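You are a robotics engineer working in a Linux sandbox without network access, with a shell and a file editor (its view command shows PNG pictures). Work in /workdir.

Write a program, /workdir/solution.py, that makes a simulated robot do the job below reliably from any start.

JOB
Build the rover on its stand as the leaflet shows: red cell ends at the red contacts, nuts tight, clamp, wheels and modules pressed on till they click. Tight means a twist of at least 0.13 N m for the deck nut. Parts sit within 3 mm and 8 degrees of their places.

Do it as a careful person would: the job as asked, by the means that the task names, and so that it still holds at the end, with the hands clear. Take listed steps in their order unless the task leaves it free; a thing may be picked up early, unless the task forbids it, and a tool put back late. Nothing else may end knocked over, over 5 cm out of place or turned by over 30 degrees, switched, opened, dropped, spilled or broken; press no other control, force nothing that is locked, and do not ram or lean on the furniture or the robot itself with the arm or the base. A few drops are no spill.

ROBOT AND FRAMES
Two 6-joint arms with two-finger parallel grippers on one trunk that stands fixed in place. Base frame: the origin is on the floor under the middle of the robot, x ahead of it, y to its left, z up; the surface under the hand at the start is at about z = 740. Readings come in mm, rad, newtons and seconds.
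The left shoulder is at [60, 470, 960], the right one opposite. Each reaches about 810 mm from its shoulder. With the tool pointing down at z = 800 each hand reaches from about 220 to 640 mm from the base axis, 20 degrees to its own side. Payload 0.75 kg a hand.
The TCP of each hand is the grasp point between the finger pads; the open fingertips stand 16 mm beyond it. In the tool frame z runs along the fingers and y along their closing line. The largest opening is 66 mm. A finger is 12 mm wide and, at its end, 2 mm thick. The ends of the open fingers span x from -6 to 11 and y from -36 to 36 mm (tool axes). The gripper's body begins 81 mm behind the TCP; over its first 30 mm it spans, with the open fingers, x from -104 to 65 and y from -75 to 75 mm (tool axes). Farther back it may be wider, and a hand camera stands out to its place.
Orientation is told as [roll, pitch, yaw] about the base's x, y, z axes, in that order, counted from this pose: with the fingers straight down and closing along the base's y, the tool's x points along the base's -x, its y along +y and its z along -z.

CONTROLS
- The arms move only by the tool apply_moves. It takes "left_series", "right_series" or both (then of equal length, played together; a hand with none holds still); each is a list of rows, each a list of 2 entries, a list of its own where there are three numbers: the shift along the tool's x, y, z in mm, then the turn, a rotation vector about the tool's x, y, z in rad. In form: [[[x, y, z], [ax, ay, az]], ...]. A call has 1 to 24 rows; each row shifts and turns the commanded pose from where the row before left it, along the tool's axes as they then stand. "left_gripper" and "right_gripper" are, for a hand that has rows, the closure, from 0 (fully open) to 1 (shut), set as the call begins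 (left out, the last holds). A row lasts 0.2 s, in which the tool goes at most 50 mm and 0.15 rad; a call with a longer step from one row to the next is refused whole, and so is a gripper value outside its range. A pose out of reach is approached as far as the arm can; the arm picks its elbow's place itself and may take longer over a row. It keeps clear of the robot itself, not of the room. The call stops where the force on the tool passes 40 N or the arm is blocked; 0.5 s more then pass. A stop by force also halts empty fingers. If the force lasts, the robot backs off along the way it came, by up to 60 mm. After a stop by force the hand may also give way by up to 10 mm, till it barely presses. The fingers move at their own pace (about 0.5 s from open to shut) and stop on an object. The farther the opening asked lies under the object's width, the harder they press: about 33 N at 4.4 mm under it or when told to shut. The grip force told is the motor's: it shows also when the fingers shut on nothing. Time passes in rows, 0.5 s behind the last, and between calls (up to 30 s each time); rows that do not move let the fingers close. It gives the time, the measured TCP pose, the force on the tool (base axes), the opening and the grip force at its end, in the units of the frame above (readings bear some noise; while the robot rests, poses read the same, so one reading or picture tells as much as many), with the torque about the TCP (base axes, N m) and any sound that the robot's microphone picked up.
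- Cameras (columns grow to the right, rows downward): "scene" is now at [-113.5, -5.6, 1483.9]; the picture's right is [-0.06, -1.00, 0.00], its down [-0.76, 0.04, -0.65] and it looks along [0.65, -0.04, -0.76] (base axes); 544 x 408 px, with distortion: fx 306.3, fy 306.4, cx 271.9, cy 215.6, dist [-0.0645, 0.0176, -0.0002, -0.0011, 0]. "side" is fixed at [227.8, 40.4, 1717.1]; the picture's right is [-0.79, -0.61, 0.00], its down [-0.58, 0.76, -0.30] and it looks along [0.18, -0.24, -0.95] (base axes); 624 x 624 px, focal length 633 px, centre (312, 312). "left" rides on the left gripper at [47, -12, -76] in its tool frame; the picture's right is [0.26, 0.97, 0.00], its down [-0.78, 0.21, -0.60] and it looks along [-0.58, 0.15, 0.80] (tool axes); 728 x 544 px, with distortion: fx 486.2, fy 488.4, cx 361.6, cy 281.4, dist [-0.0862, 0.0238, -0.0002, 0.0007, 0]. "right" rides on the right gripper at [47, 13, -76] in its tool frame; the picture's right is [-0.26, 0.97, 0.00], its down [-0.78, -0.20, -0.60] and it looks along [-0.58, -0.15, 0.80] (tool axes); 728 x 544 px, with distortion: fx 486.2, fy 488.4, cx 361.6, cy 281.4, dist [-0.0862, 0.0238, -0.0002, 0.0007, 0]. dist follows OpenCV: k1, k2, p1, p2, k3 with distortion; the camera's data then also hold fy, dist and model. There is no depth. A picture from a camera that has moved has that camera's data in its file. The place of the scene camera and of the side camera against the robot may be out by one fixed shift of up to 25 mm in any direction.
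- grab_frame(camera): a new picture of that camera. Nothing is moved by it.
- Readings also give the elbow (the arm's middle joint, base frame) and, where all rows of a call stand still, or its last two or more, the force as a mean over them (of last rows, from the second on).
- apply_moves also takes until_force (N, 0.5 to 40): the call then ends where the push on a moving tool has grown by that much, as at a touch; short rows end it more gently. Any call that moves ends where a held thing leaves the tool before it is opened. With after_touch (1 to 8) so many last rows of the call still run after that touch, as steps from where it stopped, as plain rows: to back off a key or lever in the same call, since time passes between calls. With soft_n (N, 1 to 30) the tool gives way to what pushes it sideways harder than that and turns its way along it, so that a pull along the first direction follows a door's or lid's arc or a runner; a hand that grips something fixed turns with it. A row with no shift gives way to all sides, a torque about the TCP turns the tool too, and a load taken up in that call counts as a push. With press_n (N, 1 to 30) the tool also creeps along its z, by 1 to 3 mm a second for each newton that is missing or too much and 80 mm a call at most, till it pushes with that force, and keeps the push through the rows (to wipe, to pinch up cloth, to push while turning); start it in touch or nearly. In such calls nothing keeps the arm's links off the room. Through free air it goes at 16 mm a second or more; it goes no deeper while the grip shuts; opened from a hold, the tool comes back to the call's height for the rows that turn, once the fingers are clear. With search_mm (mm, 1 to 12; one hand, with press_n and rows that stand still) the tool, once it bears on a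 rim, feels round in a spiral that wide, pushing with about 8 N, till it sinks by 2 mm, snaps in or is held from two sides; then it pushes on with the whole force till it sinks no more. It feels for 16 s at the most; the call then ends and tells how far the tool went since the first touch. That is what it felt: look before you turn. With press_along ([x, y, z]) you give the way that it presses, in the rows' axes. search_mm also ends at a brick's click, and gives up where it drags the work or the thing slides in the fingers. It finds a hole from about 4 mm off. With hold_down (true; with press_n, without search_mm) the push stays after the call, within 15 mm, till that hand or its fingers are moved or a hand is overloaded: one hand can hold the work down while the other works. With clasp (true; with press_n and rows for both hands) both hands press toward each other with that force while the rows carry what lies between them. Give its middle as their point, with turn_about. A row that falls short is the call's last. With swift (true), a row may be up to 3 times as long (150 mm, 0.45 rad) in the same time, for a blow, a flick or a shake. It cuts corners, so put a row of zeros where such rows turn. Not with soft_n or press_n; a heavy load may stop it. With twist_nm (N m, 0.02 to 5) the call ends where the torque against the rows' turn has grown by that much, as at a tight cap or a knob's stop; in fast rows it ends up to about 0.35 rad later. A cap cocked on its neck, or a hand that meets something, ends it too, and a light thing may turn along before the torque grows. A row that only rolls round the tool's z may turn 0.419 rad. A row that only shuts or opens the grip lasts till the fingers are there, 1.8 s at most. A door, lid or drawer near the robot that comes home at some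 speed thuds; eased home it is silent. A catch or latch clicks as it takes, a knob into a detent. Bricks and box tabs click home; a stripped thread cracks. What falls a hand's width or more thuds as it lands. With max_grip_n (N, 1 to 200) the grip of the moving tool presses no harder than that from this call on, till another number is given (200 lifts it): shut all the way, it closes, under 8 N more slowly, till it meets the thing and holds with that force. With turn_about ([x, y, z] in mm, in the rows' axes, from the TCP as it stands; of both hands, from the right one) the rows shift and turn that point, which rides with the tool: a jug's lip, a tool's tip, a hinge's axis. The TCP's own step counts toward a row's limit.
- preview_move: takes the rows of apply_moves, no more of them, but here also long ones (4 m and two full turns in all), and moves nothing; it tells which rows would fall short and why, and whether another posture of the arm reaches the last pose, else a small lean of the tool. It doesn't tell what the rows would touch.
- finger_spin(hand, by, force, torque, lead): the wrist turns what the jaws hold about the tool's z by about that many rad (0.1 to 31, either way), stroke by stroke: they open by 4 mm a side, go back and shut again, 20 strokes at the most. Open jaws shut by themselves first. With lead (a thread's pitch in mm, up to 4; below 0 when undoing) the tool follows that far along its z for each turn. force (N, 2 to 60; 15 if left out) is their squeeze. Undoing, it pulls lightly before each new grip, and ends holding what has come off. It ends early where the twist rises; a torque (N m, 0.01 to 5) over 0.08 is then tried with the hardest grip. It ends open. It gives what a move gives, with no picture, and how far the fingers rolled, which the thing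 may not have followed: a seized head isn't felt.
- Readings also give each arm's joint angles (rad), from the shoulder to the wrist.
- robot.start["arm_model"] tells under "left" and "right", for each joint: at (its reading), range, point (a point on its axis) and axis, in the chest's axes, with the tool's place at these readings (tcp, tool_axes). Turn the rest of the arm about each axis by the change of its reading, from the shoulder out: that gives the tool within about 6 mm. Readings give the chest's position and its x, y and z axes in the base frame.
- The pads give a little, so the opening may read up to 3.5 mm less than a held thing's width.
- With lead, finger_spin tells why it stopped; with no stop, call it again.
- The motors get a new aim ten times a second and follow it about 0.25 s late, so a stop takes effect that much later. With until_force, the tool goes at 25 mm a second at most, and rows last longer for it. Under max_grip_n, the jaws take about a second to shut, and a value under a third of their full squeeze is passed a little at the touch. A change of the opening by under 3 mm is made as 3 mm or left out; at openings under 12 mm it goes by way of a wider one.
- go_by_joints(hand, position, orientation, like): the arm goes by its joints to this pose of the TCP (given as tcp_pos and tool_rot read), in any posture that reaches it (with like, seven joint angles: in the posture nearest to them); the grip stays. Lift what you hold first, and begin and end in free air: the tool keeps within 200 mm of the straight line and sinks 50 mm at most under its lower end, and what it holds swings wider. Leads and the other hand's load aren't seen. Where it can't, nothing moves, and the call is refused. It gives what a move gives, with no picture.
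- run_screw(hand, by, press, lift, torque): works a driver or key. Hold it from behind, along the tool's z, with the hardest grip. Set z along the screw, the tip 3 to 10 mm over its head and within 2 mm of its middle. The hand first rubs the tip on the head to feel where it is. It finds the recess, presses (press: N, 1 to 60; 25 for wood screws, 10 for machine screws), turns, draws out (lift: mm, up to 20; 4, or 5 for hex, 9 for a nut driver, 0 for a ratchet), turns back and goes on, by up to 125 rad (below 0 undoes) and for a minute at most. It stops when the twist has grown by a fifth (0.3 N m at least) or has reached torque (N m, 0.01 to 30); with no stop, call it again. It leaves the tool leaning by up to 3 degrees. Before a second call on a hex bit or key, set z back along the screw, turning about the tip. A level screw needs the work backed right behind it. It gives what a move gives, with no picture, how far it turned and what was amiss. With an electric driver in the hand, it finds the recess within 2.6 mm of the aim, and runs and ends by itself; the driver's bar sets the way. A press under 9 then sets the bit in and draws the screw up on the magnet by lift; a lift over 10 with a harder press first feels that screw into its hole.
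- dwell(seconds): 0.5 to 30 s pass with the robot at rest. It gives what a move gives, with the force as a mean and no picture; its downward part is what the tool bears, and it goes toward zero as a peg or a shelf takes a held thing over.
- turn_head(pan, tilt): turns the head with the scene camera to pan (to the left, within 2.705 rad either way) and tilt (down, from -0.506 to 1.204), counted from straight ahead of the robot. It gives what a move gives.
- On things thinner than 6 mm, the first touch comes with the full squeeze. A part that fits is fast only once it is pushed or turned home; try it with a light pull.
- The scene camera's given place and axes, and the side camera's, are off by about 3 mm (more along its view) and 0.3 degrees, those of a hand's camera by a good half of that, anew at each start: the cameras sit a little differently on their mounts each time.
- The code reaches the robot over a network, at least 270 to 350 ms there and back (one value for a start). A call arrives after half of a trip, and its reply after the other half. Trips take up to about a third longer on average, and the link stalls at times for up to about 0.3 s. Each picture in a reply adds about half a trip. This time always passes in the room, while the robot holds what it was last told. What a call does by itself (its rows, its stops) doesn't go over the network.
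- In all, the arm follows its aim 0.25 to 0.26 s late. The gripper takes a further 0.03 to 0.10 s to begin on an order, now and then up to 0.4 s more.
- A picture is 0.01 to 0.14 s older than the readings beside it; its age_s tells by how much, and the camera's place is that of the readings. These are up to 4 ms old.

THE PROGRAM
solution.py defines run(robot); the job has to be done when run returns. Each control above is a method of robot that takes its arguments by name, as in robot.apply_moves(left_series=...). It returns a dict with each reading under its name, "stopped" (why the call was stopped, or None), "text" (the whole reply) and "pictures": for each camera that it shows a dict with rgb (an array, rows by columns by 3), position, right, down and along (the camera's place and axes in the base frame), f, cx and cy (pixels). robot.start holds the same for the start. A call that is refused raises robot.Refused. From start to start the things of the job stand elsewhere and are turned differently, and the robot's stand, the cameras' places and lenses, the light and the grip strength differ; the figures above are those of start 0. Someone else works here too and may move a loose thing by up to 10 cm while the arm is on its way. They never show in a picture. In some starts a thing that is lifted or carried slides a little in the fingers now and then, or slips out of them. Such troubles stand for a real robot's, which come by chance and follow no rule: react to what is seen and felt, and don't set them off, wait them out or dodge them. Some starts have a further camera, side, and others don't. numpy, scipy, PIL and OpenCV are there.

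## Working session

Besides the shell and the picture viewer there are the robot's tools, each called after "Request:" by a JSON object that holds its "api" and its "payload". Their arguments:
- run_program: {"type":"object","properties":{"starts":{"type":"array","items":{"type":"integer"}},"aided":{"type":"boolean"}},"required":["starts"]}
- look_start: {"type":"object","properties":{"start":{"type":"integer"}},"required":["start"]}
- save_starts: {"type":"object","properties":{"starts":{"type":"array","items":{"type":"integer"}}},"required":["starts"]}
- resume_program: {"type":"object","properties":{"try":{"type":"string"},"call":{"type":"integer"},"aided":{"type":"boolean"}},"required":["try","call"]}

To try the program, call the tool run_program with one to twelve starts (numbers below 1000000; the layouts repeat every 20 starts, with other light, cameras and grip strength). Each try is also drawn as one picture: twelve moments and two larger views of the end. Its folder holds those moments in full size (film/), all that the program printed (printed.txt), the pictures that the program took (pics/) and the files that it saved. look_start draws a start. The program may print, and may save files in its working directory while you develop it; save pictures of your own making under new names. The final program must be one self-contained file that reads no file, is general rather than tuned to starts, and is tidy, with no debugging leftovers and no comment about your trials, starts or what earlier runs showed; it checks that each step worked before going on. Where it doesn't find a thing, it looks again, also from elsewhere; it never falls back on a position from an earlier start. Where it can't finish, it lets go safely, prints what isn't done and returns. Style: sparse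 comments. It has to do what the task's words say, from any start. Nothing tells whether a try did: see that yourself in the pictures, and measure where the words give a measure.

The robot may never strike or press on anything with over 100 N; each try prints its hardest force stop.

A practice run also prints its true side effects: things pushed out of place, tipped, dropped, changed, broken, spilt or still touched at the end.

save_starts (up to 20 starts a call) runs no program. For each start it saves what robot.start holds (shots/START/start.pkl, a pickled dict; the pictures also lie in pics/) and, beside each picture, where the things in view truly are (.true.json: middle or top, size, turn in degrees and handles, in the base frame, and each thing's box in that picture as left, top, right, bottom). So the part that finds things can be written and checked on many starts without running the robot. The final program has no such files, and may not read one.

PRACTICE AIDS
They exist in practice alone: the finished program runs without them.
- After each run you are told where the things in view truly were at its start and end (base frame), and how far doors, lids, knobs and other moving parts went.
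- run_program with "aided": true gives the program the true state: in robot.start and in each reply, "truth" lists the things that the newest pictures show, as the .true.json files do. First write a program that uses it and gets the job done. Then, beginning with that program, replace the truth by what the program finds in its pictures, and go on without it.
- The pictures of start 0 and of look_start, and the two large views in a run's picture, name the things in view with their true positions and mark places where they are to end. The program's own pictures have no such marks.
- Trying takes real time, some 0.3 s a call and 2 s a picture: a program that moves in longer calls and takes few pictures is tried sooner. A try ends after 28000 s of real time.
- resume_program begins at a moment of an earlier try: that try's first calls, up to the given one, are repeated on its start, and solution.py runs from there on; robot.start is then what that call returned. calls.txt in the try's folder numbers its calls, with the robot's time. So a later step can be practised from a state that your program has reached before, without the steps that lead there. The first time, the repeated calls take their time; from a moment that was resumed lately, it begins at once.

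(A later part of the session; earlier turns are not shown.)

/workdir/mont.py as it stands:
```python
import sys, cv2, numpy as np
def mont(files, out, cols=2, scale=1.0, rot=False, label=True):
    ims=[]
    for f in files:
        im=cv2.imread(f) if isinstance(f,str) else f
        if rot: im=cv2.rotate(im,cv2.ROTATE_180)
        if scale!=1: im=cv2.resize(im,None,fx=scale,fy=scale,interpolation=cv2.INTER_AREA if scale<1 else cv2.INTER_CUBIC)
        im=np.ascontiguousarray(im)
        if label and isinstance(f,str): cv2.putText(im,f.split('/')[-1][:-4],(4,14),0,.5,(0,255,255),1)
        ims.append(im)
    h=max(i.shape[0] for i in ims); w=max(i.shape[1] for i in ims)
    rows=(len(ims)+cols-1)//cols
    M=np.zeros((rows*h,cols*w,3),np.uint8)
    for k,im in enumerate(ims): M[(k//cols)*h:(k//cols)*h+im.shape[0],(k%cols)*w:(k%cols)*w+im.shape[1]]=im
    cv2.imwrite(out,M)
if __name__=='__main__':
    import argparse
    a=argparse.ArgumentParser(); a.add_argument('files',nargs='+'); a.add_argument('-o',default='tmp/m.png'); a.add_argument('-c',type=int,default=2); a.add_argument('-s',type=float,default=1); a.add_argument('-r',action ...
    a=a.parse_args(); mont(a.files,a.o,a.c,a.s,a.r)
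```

```bash
cd /workdir && cat src/h_bench.py; cat runs/038_start611/printed.txt
```

```text
# ---------------------------------------------------------------- looking and moving about

KIT = {DECK: 1, MOTOR: 2, CELL: 2, CONTROLLER: 1, DRIVER: 1, WHEEL: 2, RANGE: 1, CLAMP: 1, SOUNDER: 1, SPACER: 4, NUT: 4}
FRAME = Shape(box((-300, 185), (-700, 700), (700, 840), DARK)
              + sum([rod((60, 470 * s), (840, 1000), 95, DARK) for s in BOTH], []))


class Bench:
    """The two hands, and the things on the table as far as they have been seen."""

    def __init__(self, rig):
        self.rig, self.parts, self.views, self.active = rig, [], [], None
        self.finder, self.chassis = Finder(), Part(BODY, ORIGIN)
        self.cells = np.array([(x, y, 5.) for x in np.arange(-185, 161, 15) for y in np.arange(-435, 436, 15)])
        self.hands, self.top, self._relief = [], self.chassis, (None, None)

    def bodies(self, *but):
        held = {hand.load: hand.held for hand in self.hands if hand.load}
        return [(p.kind.shape, held.get(p, p.T)) for p in self.parts + [self.chassis] if p not in but]

    def relief(self, *but):
        base = self.hands[0].base
        frame = pose((base[:3, 3] / 8).round() * 8, rz(round(heading(base[:, 0]) / .03) * .03))
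        bodies = [(shape, pose((T[:3, 3] * 2).round() / 2, rotation(rotvec(T[:3, :3]).round(2))))
                  for shape, T in self.bodies(*but, *[hand.load for hand in self.hands])]
        behind = [apply(inv(self.finder.table) @ p.T, p.kind.shape.hull)[:, 0].max() - 162
                  for p in self.parts if abs(p.T[1, 3]) < 250]
        bodies += [(MAT, ORIGIN), (SURROUNDS, self.finder.table @ pose(round(max([0, *behind])) * EX)), (FRAME, frame)]
        key = b''.join(T.tobytes() for _, T in bodies)
        if key != self._relief[0]:
            self._relief = key, Relief(bodies)
        return self._relief[1]

    def begin(self):
        """Clears the head's view, finds the station, lets each hand find it too, and looks for the parts."""
        rig, start = self.rig, self.rig.robot.start
        self.hands = [Hand(arm, start['pictures'][arm.name], pose([-480, 0, -748])) for arm in rig.arms]
        for hand in self.hands:
            hand.arm.resume()
            hand.arm.slide([hand.idle], width=WIDEST)
        for pan, tilt in ((0, .95), (-.3, .8), (.3, .8)):
            rig.call('turn_head', pan=pan, tilt=tilt)
            view = View(rig.picture('scene'))
            view.T = self.hands[0].base @ view.T
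            station, score = rough_fit(BENCH, spread([100, 150, 3], [.005, .005, .25]), view)
            if score > .25:
                break
        else:
            raise Trouble('the station is not to be seen')
        for hand in self.hands:
            hand.base = inv(station) @ hand.base
        self.views = [self.find_station(hand, True) for hand in self.hands]
        seen_from = [hand.seen_at for hand in self.hands]
        self.survey()
        for hand, q in zip(self.hands, seen_from):
            hand.anchor = q, hand.tool(q) @ hand.mount

    def find_station(self, hand, first=False):
        for k in range(5):
            self.turn_to(np.array([-20, hand.side * (70 - 20 * k), 0]), 290 - 15 * k, [hand], rz(2. * k) @ [.1 * k, 0, -1])
            if k == 2:
                hand.unsettle(20.)
            view = self.look(hand, first or k > 1)
            if view.sure:
                return view
        raise Trouble(f'the {hand.arm.name} hand does not find the station')

    def use(self, hand):
        """Sends the other hand out of the way."""
        if self.active not in (None, hand):
            self.rest(self.active)
        self.active = hand

    def rest(self, hand):
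        self.go(hand, hand.tool(hand.idle))

    def go(self, hand, tool, pace=45.):
        if hand.arm.astray or hand.arm.played > 100 and not hand.load:
            hand.arm.resume()
        hand.arm.slide(plan_route(hand, self.relief(), tool), pace)
        if hand.arm.lag > .025:
            hand.arm.play_rows([], 3)
        if hand.arm.astray:
            raise Stopped(f'the {hand.arm.name} arm has not got where it was sent')

    def turn_to(self, point, distance, hands=None, along=-EZ):
        hand, tool = plan_look(hands or self.hands, self.relief(), point, distance, along)
        self.use(hand)
        if hand.arm.width < WIDEST - 3:
            hand.arm.open_to(WIDEST)
        self.go(hand, tool)
        return hand

    def track(self, shape, T, cov, slip, view, others):
        """Fits a thing that mostly stays put but may have slid; tells also whether it has."""
        fit = Fit(shape, T, cov, [view], others)
        if fit.share < .5 and fit.count > 80:
            slid = Fit(shape, T, cov + slip, [view], others)
            if slid.share > max(.33, 1.25 * fit.share):
                return slid, True
        return fit, False

    def look(self, hand, first=False):
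        """Takes a picture and finds from it where the hand truly is, and the rover, which has play on its stand."""
        view = hand.view(self.rig.picture(hand.arm.name))
        others = self.bodies() + self.finder.fixed[1:]
        if first:
            T = rough_fit(BENCH, hand.doubt(), view)[0]
            for _ in range(4):
                fit = Fit(STATION, T, hand.doubt() / 20, [view], others, tries=3000)
                T = fit.T
        else:
            fit, slid = self.track(MAT, ORIGIN, hand.doubt(), sliding(5, 200), view, others)
            for each in self.hands * slid:
                each.unsettle(5.)
        view.sure = fit.share > (.42 if first else .3) and fit.count > 30
        view.fit = [fit]  # DEV
        if view.sure:
            hand.learn(view, fit.T, fit.info)
        if view.sure or not first:
            self.follow_rover(hand, view)
        return view

    def follow_rover(self, hand, view):
        top, doubt, play = self.top, hand.doubt(), sliding(.4, 70)
        A = adjoint(inv(top.T))
        fit, slid = self.track(top.kind.shape, top.T, A @ (doubt + play) @ A.T, sliding(2, 70), view,
                               self.bodies(top) + self.finder.fixed)
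        view.fit.append(fit)  # DEV
        view.amiss = fit.count > 150 and fit.share < .1
        if fit.count > 40 and fit.share > .25:
            play, seen, info = sliding(2, 70) if slid else play, fit.T @ inv(top.T), A.T @ fit.info @ A
            error = step(doubt @ np.linalg.solve(doubt + play, change(ORIGIN, seen)))
            hand.learn(view, error, info @ np.linalg.inv(np.eye(6) + play @ info))
            self.shift_rover(step(change(error, seen)))

    def shift_rover(self, motion):
        for part in [self.chassis] + [p for p in self.parts if p.seat]:
            part.T = motion @ part.T

    def cover(self, views):
        """How well each cell of the table has been seen."""
        seen = np.zeros(len(self.cells))
        for view in views:
            sight_ = self.cells - view.T[:3, 3]
            shown = np.all([view.shows(view.project(self.cells + d)) for d in 14 * np.r_[np.eye(3), -np.eye(3)[:2]]], 0)
            seen += shown * np.clip(2.5 * -unit(sight_)[:, 2] - 1.1, 0, 1) * np.clip((420 - norm(sight_)) / 130, 0, 1)
        return seen

    def scan(self, need, views, most, slant, least=.1):
        """Looks at the table till its cells have been seen as often as needed."""
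        near = np.exp(-.5 * (norm(self.cells[:, None] - self.cells) / 55) ** 2)
        aimed = np.zeros(len(self.cells))
        for _ in range(most):
            lack = near @ np.clip(need - self.cover(views), 0, 1) / near.sum(1).max() / (1 + 2 * aimed)
            if lack.max() < least:
                break
            k = (lack * (1 + 3 * (self.cells[:, 1] * self.active.side > -60) * (lack > least))).argmax()
            aimed += near[k]
            with suppress(Trouble):
                view = self.look(self.turn_to(self.cells[k], 235, along=rz(2.4 * len(views)) @ [slant, 0, -1]))
                views += [view] * bool(view.sure)
        return views

    def missing(self):
        return {kind: n for kind, count in KIT.items() if (n := count - sum(p.kind is kind for p in self.parts))}

    def recognise(self, views, least=.4):
        for view in views:
            self.finder.prepare(view, self.bodies())
        for kind, count in self.missing().items():
            self.parts += self.finder.search(kind, count, views, self.bodies(), least)

    def survey(self, kind=None):
        """Looks over the whole table, and again from elsewhere while parts (of a kind) are missing."""
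        views, self.views = self.views, []
        for need, most, slant, least in ((1.1, 18, .2, .45), (2.2, 12, .45, .33), (3.3, 10, .6, .2)):
            self.recognise(self.scan(need, views, most, slant), least)
            if kind not in self.missing() if kind else not self.missing():
                break
            if kind:
                self.finder.depth = 185

    def search_near(self, kind, place, views=()):
        """Looks for a part that is not where it was."""
        views, near = list(views), norm(self.cells - place * [1, 1, 0])
        for need, most in ((0, 0), (1.2 * (near < 45), 2), (1.5 * (near < 120), 5)):
            self.recognise(self.scan(need, views, most, .45, .02))
            if kind not in self.missing():
                return
        self.survey(kind)

    def review(self, part, view):
        """Corrects a lying part's pose by a new view; False if it isn't there."""
        finder, kind, others = self.finder, part.kind, self.bodies(part)
        finder.prepare(view, others)
        fit = Fit(kind.shape, part.T, spread(1., .025), [view], finder.fixed + others)
        stayed = finder.rate(kind, fit, [view]).merit > finder.FAINT and kind.off(fit.T, part.T)[0] < 2
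        views = finder.showing(kind, part.T, part.views, 2) * int(stayed) + [view]
        for earlier in views[:-1]:
            finder.prepare(earlier, others)
        found = [finder.identify(kind, view, part.T[:3, 3], views, others)]
        found.append(finder.rate(kind, finder.settle(kind, part.T, views, others), views))
        found[-1].weight *= 1.15
        best = max(found, key=lambda p: p.weight)
        note('review', kind.name, stayed, '%.2f' % best.merit, change(part.T, kind.nearest(best.T, part.T)))
        if best.merit < (finder.FAINT if stayed and best is found[-1] else finder.LEAST):
            return False
        T = kind.nearest(best.T, part.T)
        if kind is WHEEL:
            sides = [T, T @ pose(R=rx(PI))]
            T = max(sides, key=lambda T: sum(finder.evidence(v, *skin(kind.shape, T, v.T[:3, 3], 30)[:2]).sum()
                                             for v in views) + 4 * T[:3, 2] @ part.T[:3, 2])
            note('sides', [[round(float(finder.evidence(v, *skin(kind.shape, T, v.T[:3, 3], 30)[:2]).sum())) for v in views] for T in sides], T[:3, 2])
        part.T = Fit(kind.shape, T, world_spread(T, [.25, .25, .1], .003), [view], finder.fixed + others).T
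        part.views, part.merit = views, best.merit
        return True
Once more: stopped in row 5 (left hand): the held thing left the tool; the commanded pose is now the measured one.
Once more: the nut was not where it should be.
Once more: the nut was not where it should be.
Once more: the nut was not where it should be.
Once more: the nut was not where it should be.
Once more: the nut was not where it should be.
Once more: the nut was not where it should be.
Once more: the nut was not where it should be.
Once more: the nut was not where it should be.
Once more: the nut was not where it should be.
Once more: the nut was not where it should be.
Once more: the nut was not where it should be.
Once more: the nut was not where it should be.
Once more: the nut was not where it should be.
Giving up: the nut could not be fitted.
Not fitted: nut, controller, driver, sounder, range sensor.
```

```bash
cd /workdir && d=runs/038_start611; wc -l $d/calls.txt; grep -n -i -E "stop|left the" $d/calls.txt | head; ls $d/pics | grep png | sort -n | tr '\n' ' ' | cut -c1-3500 | tr ' ' '\n' | awk -F_ '$1>850 && $1<1050' | tr '\n' ' '; cat tmp/f1.py
```

```text
1195 runs/038_start611/calls.txt
852_right.png 855_right.png 857_right.png 860_right.png 862_right.png 864_right.png 869_left.png 871_left.png 873_left.png 875_left.png 879_right.png 881_right.png 893_right.png 896_right.png 902_right.png 905_right.png 908_right.png 911_right.png 917_right.png 923_left.png 925_left.png import re,glob,sys,math
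nums=lambda s:[float(x) for x in re.findall(r'-?\d+\.\d*',s)]
for d in sorted(sum([glob.glob('/workdir/runs/%s*'%a) for a in sys.argv[1:]],[])):
    k=9;line=''
    for l in open(d+'/out.txt'):
        w=l.split()
        if len(w)<3: continue
        if w[1]=='stroke' and w[2]=='plan':
            tilt=math.acos(min(1,-nums(l)[-1])); line='%s %s %s t%.1f n%s'%(d[-3:],w[0],w[3][0],tilt,w[4]); k=0; P=[]; st=0
        elif k<2 and w[1]=='pressed': P.append(nums(l))
        elif k<2 and w[1]=='strayed': st+=1; first=first if st>1 else nums(l)
        elif k<2 and w[1]=='stroke':
            v=nums(l); m=max(P,key=lambda p:math.hypot(*p[:2])) if P else [0]*7
            line+=' | p(%.1f %.1f z%.1f..%.1f)'%(m[0],m[1],P[0][2],P[-1][2]) if P else ' | '
            if st: line+=' S%d(%.1f %.1f %.1f)'%(st,*first[:3])
            line+=' e(%.1f %.1f %.1f)'%tuple(v[:3]); k+=1; P=[]; st=0
            if k==2 and tilt>.25: print(line)
```

```bash
cd /workdir && d=runs/038_start611; ls $d/pics | grep png | sort -n | awk -F_ '$1>890 && $1<1040' | tr '\n' ' '; echo; sed -n 835,905p $d/calls.txt | awk '{printf "%s:%s:%s ", $1,$2,substr($4,1,4)}'; echo; python3 tmp/f1.py 037 036 | head -70
```

```text
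893_right.png 896_right.png 902_right.png 905_right.png 908_right.png 911_right.png 917_right.png 923_left.png 925_left.png 
835:1566.6:grab 836:1568.5:appl 837:1569.5:appl 838:1570.6:appl 839:1572.1:appl 840:1573.1:appl 841:1573.4:grab 842:1575.2:appl 843:1576.7:appl 844:1577.0:grab 845:1578.7:appl 846:1580.3:appl 847:1580.7:grab 848:1582.3:appl 849:1584.0:appl 850:1584.4:grab 851:1586.8:appl 852:1588.9:appl 853:1590.7:appl 854:1592.0:appl 855:1592.3:grab 856:1593.8:go_b 857:1599.5:appl 858:1601.0:appl 859:1602.1:appl 860:1605.5:appl 861:1605.9:grab 862:1610.5:appl 863:1610.8:grab 864:1614.3:appl 865:1615.8:appl 866:1617.0:appl 867:1618.3:appl 868:1619.3:appl 869:1621.6:appl 870:1623.5:appl 871:1624.5:appl 872:1625.5:appl 873:1626.6:appl 874:1627.7:appl 875:1628.7:appl 876:1629.8:appl 877:1633.6:appl 878:1640.1:appl 879:1641.4:appl 880:1644.2:appl 881:1646.1:appl 882:1647.2:appl 883:1648.2:appl 884:1649.2:appl 885:1650.3:appl 886:1651.3:appl 887:1652.4:appl 888:1656.2:appl 889:1663.0:appl 890:1664.2:appl 891:1670.5:appl 892:1672.1:appl 893:1678.8:appl 894:1680.0:appl 895:1686.3:appl 896:1688.0:appl 897:1694.1:appl 898:1695.3:appl 899:1701.7:appl 900:1703.3:appl 901:1710.2:appl 902:1711.5:appl 903:1717.7:appl 904:1719.4:appl 905:1725.8:appl 
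401 689 r t0.5 n19 | p(0.3 -0.3 z-3.7..-3.8) S3(-0.1 -1.0 -3.1) e(-0.1 -1.1 -3.2) | p(-0.1 -1.1 z-0.9..-1.2) e(-0.3 -0.8 -1.2)
402 607 r t0.4 n19 | p(-0.6 -0.8 z-2.6..-2.5) S1(-2.0 0.9 -0.7) e(-1.7 0.8 -0.9) | p(-0.9 -1.8 z-3.3..-3.3) S3(-2.0 1.4 -2.5) e(-1.8 1.4 -2.6)
402 796 r t0.7 n17 | p(-0.1 -1.5 z-2.4..-3.1) S3(-1.6 0.8 -2.6) e(-1.3 0.7 -2.5) | p(0.8 -0.4 z0.3..-0.3) e(-2.0 0.8 -0.2)
407 705 r t0.5 n18 | p(-0.8 0.9 z-0.3..-0.6) e(1.3 -0.7 -0.2) | p(-0.9 0.8 z1.0..0.6) e(0.5 -0.7 0.8)
411 562 r t0.4 n21 | p(0.5 0.6 z0.7..0.8) e(-0.6 -0.0 0.9) | p(1.0 1.4 z2.3..1.9) e(0.1 -0.1 1.8)
411 722 l t0.3 n23 | p(0.7 0.9 z-2.6..-2.6) S1(0.6 0.6 -2.4) e(0.3 0.5 -1.9) | p(0.4 0.8 z-2.0..-2.2) S3(0.8 0.9 -2.0) e(0.8 0.9 -2.0)
412 823 r t0.5 n20 | p(-0.2 -0.7 z-1.6..-2.1) e(-0.6 -0.4 -1.1) | p(0.1 0.6 z-1.7..-1.7) e(0.6 -0.8 -1.4)
415 691 r t0.5 n20 | p(-0.2 0.6 z-1.6..-1.6) e(0.2 -1.0 -1.3) | p(-0.5 1.8 z0.2..0.1) e(0.9 -1.3 0.3)
416 585 r t0.5 n15 | p(0.1 0.5 z1.3..0.1) e(-0.8 -0.7 0.2) | p(-0.4 -0.5 z-2.0..-2.4) S3(-0.7 -0.9 -2.4) e(-0.7 -0.8 -2.4)
416 791 l t0.5 n18 | p(-0.4 1.5 z-0.8..-1.1) S3(1.4 2.5 -1.0) e(1.5 2.4 -1.1) | p(0.5 1.2 z-3.1..-3.1) S3(0.4 1.8 -2.8) e(0.6 1.6 -2.6)
418 827 r t0.6 n18 | p(-0.1 1.0 z0.5..0.3) e(0.4 0.2 0.6) | p(-0.3 1.5 z1.9..1.8) S2(0.8 -0.7 2.1) e(0.8 -0.7 1.9)
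418 968 l t0.6 n18 | p(0.3 0.4 z-1.2..-1.4) e(1.0 1.4 -1.4) | p(1.4 -0.3 z3.5..2.8) S3(1.1 0.3 2.5) e(1.3 0.1 2.4)
419 534 r t0.4 n19 | p(0.6 -0.1 z-1.6..-1.6) e(0.4 -0.3 -1.6) | p(0.4 -0.1 z-1.2..-1.6) e(0.1 -0.2 -1.0)
419 692 r t0.7 n15 | p(-0.0 -0.8 z-0.1..0.1) e(-0.3 -0.2 0.4) | p(1.4 0.4 z2.4..2.3) S3(1.1 -0.1 2.5) e(1.3 0.1 2.5)
500 740 r t0.3 n23 | p(1.0 0.1 z-0.3..-0.5) e(-1.2 -0.1 -0.6) | p(0.9 -0.1 z-0.2..-0.3) e(-1.1 -0.5 -0.3)
503 533 l t0.4 n21 | p(0.4 -0.2 z-1.8..-1.7) e(0.1 -1.0 -0.8) | p(1.3 -0.8 z0.1..0.1) S3(-0.5 -2.2 0.4) e(-0.6 -2.3 0.3)
505 583 r t0.4 n20 | p(1.5 2.2 z0.8..0.5) S3(2.1 -0.9 1.2) e(2.2 -0.7 1.1) | p(0.8 -0.1 z-0.2..-0.1) e(0.8 -0.5 -0.1)
505 742 r t0.7 n16 | p(0.9 0.1 z-0.6..-1.3) e(0.3 0.0 -0.7) | p(0.8 -0.4 z-1.0..-1.4) e(0.5 -0.1 -1.1)
506 649 r t0.4 n16 | p(-0.7 1.1 z-0.9..-0.6) e(1.0 -0.9 -0.6) | p(-0.8 0.3 z0.5..0.5) e(0.9 -0.9 0.5)
506 811 r t0.7 n15 | p(-0.1 1.9 z0.7..0.5) e(1.0 -0.8 0.6) | p(-0.8 0.3 z-0.7..-0.7) e(0.5 -0.9 0.2)
508 687 r t0.3 n23 | p(0.0 -1.2 z-0.8..-0.9) e(0.5 0.1 0.2) | p(0.6 0.9 z1.4..1.3) S3(1.6 -0.8 2.8) e(1.6 -0.7 1.5)
510 676 r t0.4 n12 | p(-0.5 -0.7 z-0.7..-1.0) e(-0.5 -0.5 -0.9) | p(0.6 -0.5 z-0.9..-1.1) e(0.7 -0.5 -1.1)
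510 891 l t0.6 n18 | p(0.8 0.6 z-2.9..-3.1) S3(0.7 -0.1 -2.9) e(0.7 -0.2 -2.9) | p(2.0 -0.7 z-0.0..-0.0) e(0.8 -1.3 -0.1)
513 769 r t0.4 n19 | p(0.2 -0.5 z-2.6..-2.5) e(-0.2 -0.2 -1.6) | p(-0.2 -0.0 z-1.3..-1.3) e(0.3 -0.4 -1.2)
513 927 r t0.7 n15 | p(0.1 0.9 z-2.4..-2.9) e(-0.1 -0.7 -1.6) | p(0.7 -0.1 z-0.6..-0.6) e(0.5 -0.3 0.1)
514 586 l t0.6 n17 | p(0.8 0.1 z0.3..-0.1) e(0.7 0.1 0.8) | p(1.2 -0.1 z0.8..0.5) e(1.0 0.5 0.8)
514 708 l t0.6 n17 |  e(1.5 -0.2 -1.0) |  e(0.2 0.1 1.0)
514 780 l t0.3 n21 | p(1.7 -0.2 z2.2..2.0) S3(0.3 -1.1 2.5) e(0.5 -1.2 2.2) | p(1.9 -0.1 z-0.3..-0.5) e(0.1 -1.6 0.4)
518 788 r t0.5 n18 | p(0.9 -0.2 z0.3..-0.1) e(-0.2 0.1 0.2) | p(0.8 -1.0 z0.1..-0.2) e(0.3 -0.0 -0.3)
518 944 l t0.6 n18 | p(-0.4 1.1 z-3.4..-3.7) S2(0.0 0.3 -3.3) e(-0.9 -0.2 0.6) | p(-0.8 1.5 z-3.4..-3.2) S3(-0.7 1.1 -3.1) e(0.1 0.8 -3.0)
521 681 r t0.5 n19 | p(0.9 -0.6 z-0.1..-0.2) e(0.4 0.1 -0.1) | p(1.2 0.4 z-2.0..-1.8) e(1.0 -0.5 -0.6)
523 508 l t0.4 n21 | p(0.7 0.5 z-0.1..-0.5) e(1.1 0.3 -0.2) | p(1.1 1.4 z-3.2..-3.1) e(0.4 0.6 -1.8)
530 747 r t0.6 n17 | p(-0.4 -1.6 z-2.6..-2.8) S3(-2.5 -0.0 -2.9) e(-2.4 0.1 -2.9) | p(-0.3 -1.3 z-0.8..-1.2) S3(-2.1 0.1 -1.6) e(-1.9 0.0 -1.6)
530 887 l t0.6 n18 | p(0.1 1.0 z-1.3..-1.2) e(0.1 0.6 -0.8) | p(0.5 0.3 z0.0..-0.3) e(0.4 -0.2 -0.2)
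```

```bash
cd /workdir && d=runs/038_start611; ls $d/pics | grep png | sort -n | awk -F_ '$1>925' | head -40| tr '\n' ' '; echo; sed -n 905,1010p $d/calls.txt | awk '{printf "%s:%s:%s ", $1,$2,substr($4,1,4)}'; echo; sed -n 780,836p $d/calls.txt | awk '{printf "%s:%s:%s ", $1,$2,substr($4,1,4)}'; cat exp/dev.py; cat exp/r2.py
```

```text
1051_left.png 1054_left.png 1057_right.png 1059_right.png 1061_right.png 1070_right.png 1073_right.png 1079_right.png 1083_right.png 1087_right.png 1089_right.png 1198_right.png 1200_right.png 1203_left.png 1205_left.png 1208_right.png 1211_left.png 1213_left.png 1215_left.png 1218_right.png 1220_right.png 1222_right.png 1224_right.png 1226_right.png 1228_right.png 1230_right.png 1232_right.png 1235_right.png 1237_right.png 1239_right.png 1241_right.png 1243_right.png 1245_right.png 1247_right.png 1249_right.png 1251_right.png 1253_right.png 1256_right.png 1258_right.png 1260_right.png 
905:1725.8:appl 906:1727.1:appl 907:1728.1:appl 908:1729.4:appl 909:1735.8:appl 910:1737.5:appl 911:1744.2:appl 912:1745.5:appl 913:1751.7:appl 914:1753.5:appl 915:1759.6:appl 916:1760.9:appl 917:1767.1:appl 918:1768.8:appl 919:1775.5:appl 920:1776.7:appl 921:1783.2:appl 922:1784.8:appl 923:1791.5:appl 924:1792.8:appl 925:1799.0:appl 926:1800.7:appl 927:1807.0:appl 928:1808.2:appl 929:1809.3:appl 930:1810.3:appl 931:1811.4:appl 932:1817.7:appl 933:1819.3:appl 934:1825.4:appl 935:1826.6:appl 936:1827.9:appl 937:1834.1:appl 938:1835.9:appl 939:1842.6:appl 940:1843.8:appl 941:1844.9:appl 942:1846.0:appl 943:1847.4:appl 944:1848.5:appl 945:1854.7:appl 946:1856.2:appl 947:1862.9:appl 948:1864.1:appl 949:1865.2:appl 950:1866.3:appl 951:1872.5:appl 952:1874.2:appl 953:1880.5:appl 954:1881.7:appl 955:1885.6:appl 956:1888.6:appl 957:1889.7:appl 958:1890.8:appl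 959:1893.9:appl 960:1896.6:appl 961:1899.8:appl 962:1902.5:appl 963:1905.6:appl 964:1908.2:appl 965:1909.3:appl 966:1912.3:appl 967:1915.0:appl 968:1918.3:appl 969:1920.9:appl 970:1924.2:appl 971:1926.8:appl 972:1929.9:appl 973:1932.5:appl 974:1935.7:appl 975:1938.4:appl 976:1941.5:appl 977:1944.1:appl 978:1947.2:appl 979:1949.8:appl 980:1952.9:appl 981:1955.6:appl 982:1957.2:appl 983:1958.5:appl 984:1959.5:go_b 985:1960.8:appl 986:1961.1:grab 987:1965.7:appl 988:1966.0:grab 989:1970.0:appl 990:1973.3:appl 991:1973.6:grab 992:1979.5:appl 993:1979.8:grab 994:1982.3:appl 995:1982.6:grab 996:1984.8:appl 997:1986.0:appl 998:1987.7:appl 999:1989.0:appl 1000:1990.2:appl 1001:1992.1:appl 1002:1993.9:appl 1003:1997.4:appl 1004:1997.7:grab 1005:1999.4:appl 1006:2000.7:appl 1007:2001.0:grab 1008:2002.6:appl 1009:2004.0:appl 1010:2005.5:appl 
780:1439.5:grab 781:1442.4:appl 782:1442.7:grab 783:1446.1:appl 784:1451.7:appl 785:1453.0:appl 786:1453.3:grab 787:1463.6:appl 788:1464.8:appl 789:1469.1:appl 790:1469.4:grab 791:1473.8:appl 792:1474.2:grab 793:1475.5:go_b 794:1479.6:appl 795:1479.9:grab 796:1482.8:appl 797:1483.2:grab 798:1489.1:appl 799:1490.6:appl 800:1490.9:grab 801:1494.9:appl 802:1495.2:grab 803:1498.1:appl 804:1498.5:grab 805:1501.7:appl 806:1502.7:go_b 807:1508.2:appl 808:1508.5:grab 809:1511.9:appl 810:1512.2:grab 811:1515.2:appl 812:1515.6:grab 813:1524.9:appl 814:1525.2:grab 815:1531.7:appl 816:1533.2:appl 817:1536.6:appl 818:1537.0:grab 819:1539.2:appl 820:1539.5:grab 821:1541.6:appl 822:1542.8:appl 823:1544.2:appl 824:1545.5:appl 825:1546.8:appl 826:1547.8:appl 827:1548.9:appl 828:1550.7:appl 829:1552.4:appl 830:1558.2:appl 831:1562.6:appl 832:1563.0:grab 833:1564.6:appl 834:1566.3:appl 835:1566.6:grab 836:1568.5:appl 

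import os, pickle, time, traceback, json
np.set_printoptions(precision=2, suppress=True, linewidth=220)
_T0 = time.time(); _OUT = open('out.txt', 'w') if 'runs' in os.getcwd() else None; _N = [0, 0]
def note(*a): print('%3d' % _N[0], *a, file=_OUT, flush=True)
_NAMED = {k: v for k, v in globals().items() if isinstance(v, (Kind, Shape))}
_NAMED.update({k + '.shape': v.shape for k, v in _NAMED.items() if isinstance(v, Kind)})
class _P(pickle.Pickler):
    def persistent_id(self, o):
        if isinstance(o, _Spy): return 'robot'
        if isinstance(o, Finder): return 'finder'
        if isinstance(o, type) and o.__name__ in globals(): return 'class ' + o.__name__
        for k, v in _NAMED.items():
            if v is o: return k
class _U(pickle.Unpickler):
    def persistent_load(self, k):
        if k == 'robot': return self.robot
        if k == 'finder': return Finder()
        return globals()[k[6:]] if k.startswith('class ') else _NAMED[k]
class _Spy:
    def __init__(self, robot): self.r = robot; self.start = robot.start; self.Refused = robot.Refused; self.truth = None
    def __getattr__(self, name):
        def f(**k):
            r = getattr(self.r, name)(**k); _N[0] += 1
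            if name == 'grab_frame': self.truth = r.get('truth')
            if r.get('stopped') or 'heard' in r['text']: note('  >>', name, r.get('stopped'), [l for l in r['text'].splitlines() if 'heard' in l])
            odd = [l for l in r['text'].splitlines() if re.search('short|measured|reach|could|block', l)]
            if odd and not r.get('stopped'): note('  ?>', odd)
            return r
        return f
def save(w, S, tag):
    w._relief = (None, None); w._table = w.finder.table
    with open('state_%s.pkl' % tag, 'wb') as f: _P(f).dump((w, S, _N[0]))
    note('== saved', tag, 'call', _N[0], 'real %.0f' % (time.time() - _T0), 'cpu %.0f' % time.process_time())
_look = Bench.look
def _logged(self, hand, first=False):
    v = _look(self, hand, first); f = v.__dict__.pop('fit')
    if self.parts or f[0].share < .45: note('    look', *['%d %.2f' % (g.count, g.share) for g in f], change(ORIGIN, self.chassis.T) * [1, 1, 1, 1e3, 1e3, 1e3])
    v.call = _N[0]
    with open('views.log', 'ab') as o: pickle.dump(dict(call=_N[0], hand=hand.arm.name, T=v.T, tool=hand.tool(), width=hand.arm.width, load=hand.load and (hand.load.kind.name, hand.held), parts=[(p.kind.name, p.T, bool(p.seat)) for p in self.parts if p is not hand.load], truth=self.rig.robot.truth, base=hand.base, chassis=self.chassis.T, mount=hand.mount), o)
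    return v
Bench.look = _logged
def session(robot, cls):
    spy = _Spy(robot); cfg = json.load(open('/workdir/exp/cfg.json'))
    if cfg.get('resume'):
        u = _U(open('/workdir/runs/%s/state_%s.pkl' % tuple(cfg['resume']), 'rb')); u.robot = spy; w, S, _N[0] = u.load()
        w.finder.table = getattr(w, '_table', ORIGIN)
        w.finder.ground = Relief([(MAT, ORIGIN)] + w.bodies(*[p for p in w.parts if not p.seat]))
        for h in w.hands:
            if not hasattr(h, 'centre'): h.centre, h.meetings = ORIGIN, [0.]; h.anchor = h.anchor[0], h.anchor[1] @ h.mount
        w.stuck = False
        for old, new in zip(S, seats()):
            if not hasattr(old, 'idle'): old.idle, old.strokes = [0.], 0
            for k in ('entry', 'tip', 'push', 'slant', 'inside', 'mark'): setattr(old, k, getattr(new, k))
    else:
        w = cls(Rig(spy)); S = w.seats; w.begin()
        for p in w.parts: note(p.kind.name, '%.2f' % p.merit, p.T[:3, 3], p.T[2, :3])
        note('missing', [k.name for k in w.missing()]); save(w, S, 's')
    return w, cfg
def flip_test(w, kind, ups=(-1, 1)):
    part = min([p for p in w.parts if p.kind is kind], key=lambda p: abs(p.T[0, 3] + 50))
    for up in ups:
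        def now(): return min([p for p in w.parts if p.kind is kind], key=lambda p: norm(p.T[:3, 3] - now.at))
        now.at = part.T[:3, 3]
        def one():
            p = now(); relief = w.relief(p)
            goal = [T for spot in parking_spots(relief, kind, [w.hands[1].shoulder]) for T in laid(relief, kind, spot, [rx(PI * (up < 0))])][0]
            m = w.plan(p, goal)
            if not m: raise Trouble('no plan')
            w.pick(p, m); now.at = m.end[:3, 3]; w.set_down(m.hand, m.end); note('FLIP', p.T[:3, 3], p.T[2, :3])
        note('FLIPPED', up, w.persist(one, lambda: now().T[2, 2] * up > .9)); part = now()

def wrap(a, period=2 * PI): return (a + period / 2) % period - period / 2
_plan = Handler.plan
def _planned(self, part, *a):
    m = _plan(self, part, *a)
    note('plan', part.kind.name, *((m.hand.arm.name, m.final, plan_carry.note, m.twist, (m.start @ (G := grasps_of(part.kind).poses[m.grasp]))[:3, 2], (m.end @ G)[:3, 2], m.end[:3, 3], G[:3, 3]) if m else ()))
    return m
Handler.plan = _planned


_run, _fill, _begin = run, Builder.fill, Builder.begin
def _filled(w, seat):
    _fill(w, seat); save(w, w.seats, w.seats.index(seat))
def _begun(w):
    _begin(w)
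    for p in w.parts: note(p.kind.name, '%.2f' % p.merit, p.T[:3, 3], p.T[2, :3])
    note('missing', [k.name for k in w.missing()]); save(w, w.seats, 's')
    if int(os.getcwd().split('start')[-1]) in json.load(open('/workdir/exp/cfg.json')).get('flip', []): flip_test(w, NUT, (-1,))
Builder.fill, Builder.begin = _filled, _begun
_print = print
def print(*a, **k):
    _print(*a, **k)
    if not k and not str(a[0]).startswith('Once'): note('PRINT', *a)
def run(robot):
    try: _run(_Spy(robot))
    except Exception: note(traceback.format_exc())
```

```bash
cd /workdir && d=runs/038_start611; sed -n 700,782p $d/calls.txt | awk '{printf "%s:%s:%s ", $1,$2,substr($4,1,4)}'; echo; ls $d/pics | grep png | sort -n | awk -F_ '$1>730 && $1<850' | tr '\n' ' '; grep -n -i "held thing" runs/03[4-7]*/out.txt | head -20
```

```text
700:1290.8:appl 701:1292.7:appl 702:1294.0:appl 703:1295.1:go_b 704:1299.2:appl 705:1299.5:grab 706:1304.2:appl 707:1304.5:grab 708:1305.1:grab 709:1308.5:appl 710:1308.8:grab 711:1310.8:appl 712:1311.1:grab 713:1313.4:appl 714:1313.8:grab 715:1317.6:appl 716:1321.6:appl 717:1321.9:grab 718:1326.4:appl 719:1331.3:appl 720:1331.6:grab 721:1334.4:appl 722:1334.7:grab 723:1337.8:appl 724:1338.1:grab 725:1340.8:appl 726:1341.2:grab 727:1344.9:go_b 728:1346.5:appl 729:1346.9:grab 730:1349.9:appl 731:1350.2:grab 732:1352.1:appl 733:1352.5:grab 734:1355.0:appl 735:1355.3:grab 736:1358.2:appl 737:1358.5:grab 738:1362.7:appl 739:1363.0:grab 740:1367.4:appl 741:1367.7:grab 742:1370.8:appl 743:1373.0:appl 744:1373.4:grab 745:1375.2:appl 746:1375.6:grab 747:1377.7:appl 748:1378.0:grab 749:1380.1:appl 750:1380.5:grab 751:1383.4:appl 752:1383.8:grab 753:1388.0:appl 754:1388.3:grab 755:1389.7:go_b 756:1394.0:appl 757:1396.8:appl 758:1397.2:grab 759:1403.7:appl 760:1404.1:grab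 761:1406.9:appl 762:1407.2:grab 763:1408.7:go_b 764:1410.9:appl 765:1411.3:grab 766:1414.8:appl 767:1415.1:grab 768:1419.5:appl 769:1419.8:grab 770:1422.5:appl 771:1422.9:grab 772:1425.2:appl 773:1425.5:grab 774:1428.0:appl 775:1429.7:appl 776:1430.0:grab 777:1435.3:appl 778:1435.7:grab 779:1439.2:appl 780:1439.5:grab 781:1442.4:appl 782:1442.7:grab 
731_left.png 733_left.png 763_left.png 765_left.png 766_left.png 768_left.png 770_left.png 772_left.png 775_right.png 778_left.png 780_left.png 782_left.png 784_left.png 787_left.png 789_left.png 791_left.png 793_left.png 796_left.png 798_left.png 800_left.png 803_right.png 805_right.png 807_right.png 809_right.png 811_right.png 813_right.png 817_left.png 819_left.png 821_left.png 824_left.png 826_left.png 828_left.png 830_left.png 832_left.png 835_right.png 838_right.png 840_right.png 842_right.png 846_left.png runs/034_start201/out.txt:698:1232   >> apply_moves stopped in row 4 (left hand): the held thing left the tool; the commanded pose is now the measured one []
runs/034_start201/out.txt:699:1232 TROUBLE stopped in row 4 (left hand): the held thing left the tool; the commanded pose is now the measured one
runs/034_start202/out.txt:388:491   >> apply_moves stopped in row 23 (right hand): the held thing left the tool; the commanded pose is now the measured one ['heard: thud']
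runs/034_start202/out.txt:389:491 TROUBLE stopped in row 23 (right hand): the held thing left the tool; the commanded pose is now the measured one
runs/034_start210/out.txt:943:1428   >> apply_moves stopped in row 1 (right hand): the held thing left the tool; the commanded pose is now the measured one []
runs/034_start218/out.txt:1040:1642   >> apply_moves stopped in row 1 (right hand): the held thing left the tool; the commanded pose is now the measured one []
runs/034_start219/out.txt:279:319   >> apply_moves stopped in row 5 (right hand): the held thing left the tool; the commanded pose is now the measured one []
runs/034_start219/out.txt:280:319 TROUBLE stopped in row 5 (right hand): the held thing left the tool; the commanded pose is now the measured one
runs/035_start300/out.txt:257:300   >> apply_moves stopped in row 6 (left hand): the held thing left the tool; the commanded pose is now the measured one []
runs/035_start300/out.txt:258:300 TROUBLE stopped in row 6 (left hand): the held thing left the tool; the commanded pose is now the measured one 
runs/035_start300/out.txt:411:482   >> apply_moves stopped in row 7 (right hand): the held thing left the tool; the commanded pose is now the measured one []
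runs/035_start300/out.txt:412:482 TROUBLE stopped in row 7 (right hand): the held thing left the tool; the commanded pose is now the measured one 
runs/035_start304/out.txt:1015:1574   >> apply_moves stopped in row 1 (right hand): the held thing left the tool; the commanded pose is now the measured one []
runs/035_start304/out.txt:1016:1574 TROUBLE stopped in row 1 (right hand): the held thing left the tool; the commanded pose is now the measured one 
runs/036_start402/out.txt:213:263   >> apply_moves stopped in row 5 (left hand): the held thing left the tool; the commanded pose is now the measured one []
runs/036_start402/out.txt:214:263 TROUBLE stopped in row 5 (left hand): the held thing left the tool; the commanded pose is now the measured one 
runs/036_start402/out.txt:304:401   >> apply_moves stopped in row 5 (right hand): the held thing left the tool; the commanded pose is now the measured one []
runs/036_start402/out.txt:305:401 TROUBLE stopped in row 5 (right hand): the held thing left the tool; the commanded pose is now the measured one 
runs/036_start402/out.txt:742:1105   >> apply_moves stopped in row 7 (right hand): the held thing left the tool; the commanded pose is now the measured one []
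runs/036_start402/out.txt:743:1105 TROUBLE stopped in row 7 (right hand): the held thing left the tool; the commanded pose is now the measured one 
```

```bash
cd /workdir && d=runs/038_start611; sed -n 640,708p $d/calls.txt | awk '{printf "%s:%s:%s ", $1,$2,substr($4,1,4)}'; echo; ls $d/pics | grep png | sort -n | awk -F_ '$1>690 && $1<775' | tr '\n' ' '; python3 mont.py $(ls $d/pics | grep png | sort -n | awk -F_ '$1>715 && $1<772' | sed "s#^#$d/pics/#") -c 3 -s .65 -o tmp/m.png
```

```text
640:1186.1:appl 641:1189.1:appl 642:1189.5:grab 643:1192.1:appl 644:1192.4:grab 645:1195.2:appl 646:1196.4:appl 647:1197.9:appl 648:1199.1:appl 649:1200.4:appl 650:1202.2:appl 651:1204.0:appl 652:1209.8:appl 653:1213.7:appl 654:1214.0:grab 655:1215.7:appl 656:1216.7:appl 657:1217.1:grab 658:1218.8:appl 659:1219.8:appl 660:1220.8:appl 661:1222.1:appl 662:1223.2:appl 663:1223.5:grab 664:1226.0:appl 665:1227.8:appl 666:1229.1:appl 667:1229.4:grab 668:1231.0:go_b 669:1236.7:appl 670:1238.1:appl 671:1239.1:appl 672:1242.6:appl 673:1244.0:appl 674:1244.4:grab 675:1249.0:appl 676:1249.3:grab 677:1250.8:appl 678:1252.5:appl 679:1253.5:appl 680:1256.2:appl 681:1258.0:appl 682:1259.1:appl 683:1260.2:appl 684:1261.2:appl 685:1262.3:appl 686:1263.3:appl 687:1264.4:appl 688:1268.2:appl 689:1269.3:appl 690:1270.3:appl 691:1271.4:appl 692:1278.1:appl 693:1279.3:appl 694:1280.4:appl 695:1281.6:appl 696:1282.9:appl 697:1283.9:appl 698:1287.2:appl 699:1289.1:appl 700:1290.8:appl 701:1292.7:appl 702:1294.0:appl 703:1295.1:go_b 704:1299.2:appl 705:1299.5:grab 706:1304.2:appl 707:1304.5:grab 708:1305.1:grab 
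691_right.png 694_left.png 698_right.png 700_right.png 710_right.png 713_right.png 720_right.png 724_right.png 731_left.png 733_left.png 763_left.png 765_left.png 766_left.png 768_left.png 770_left.png 772_left.png 
```

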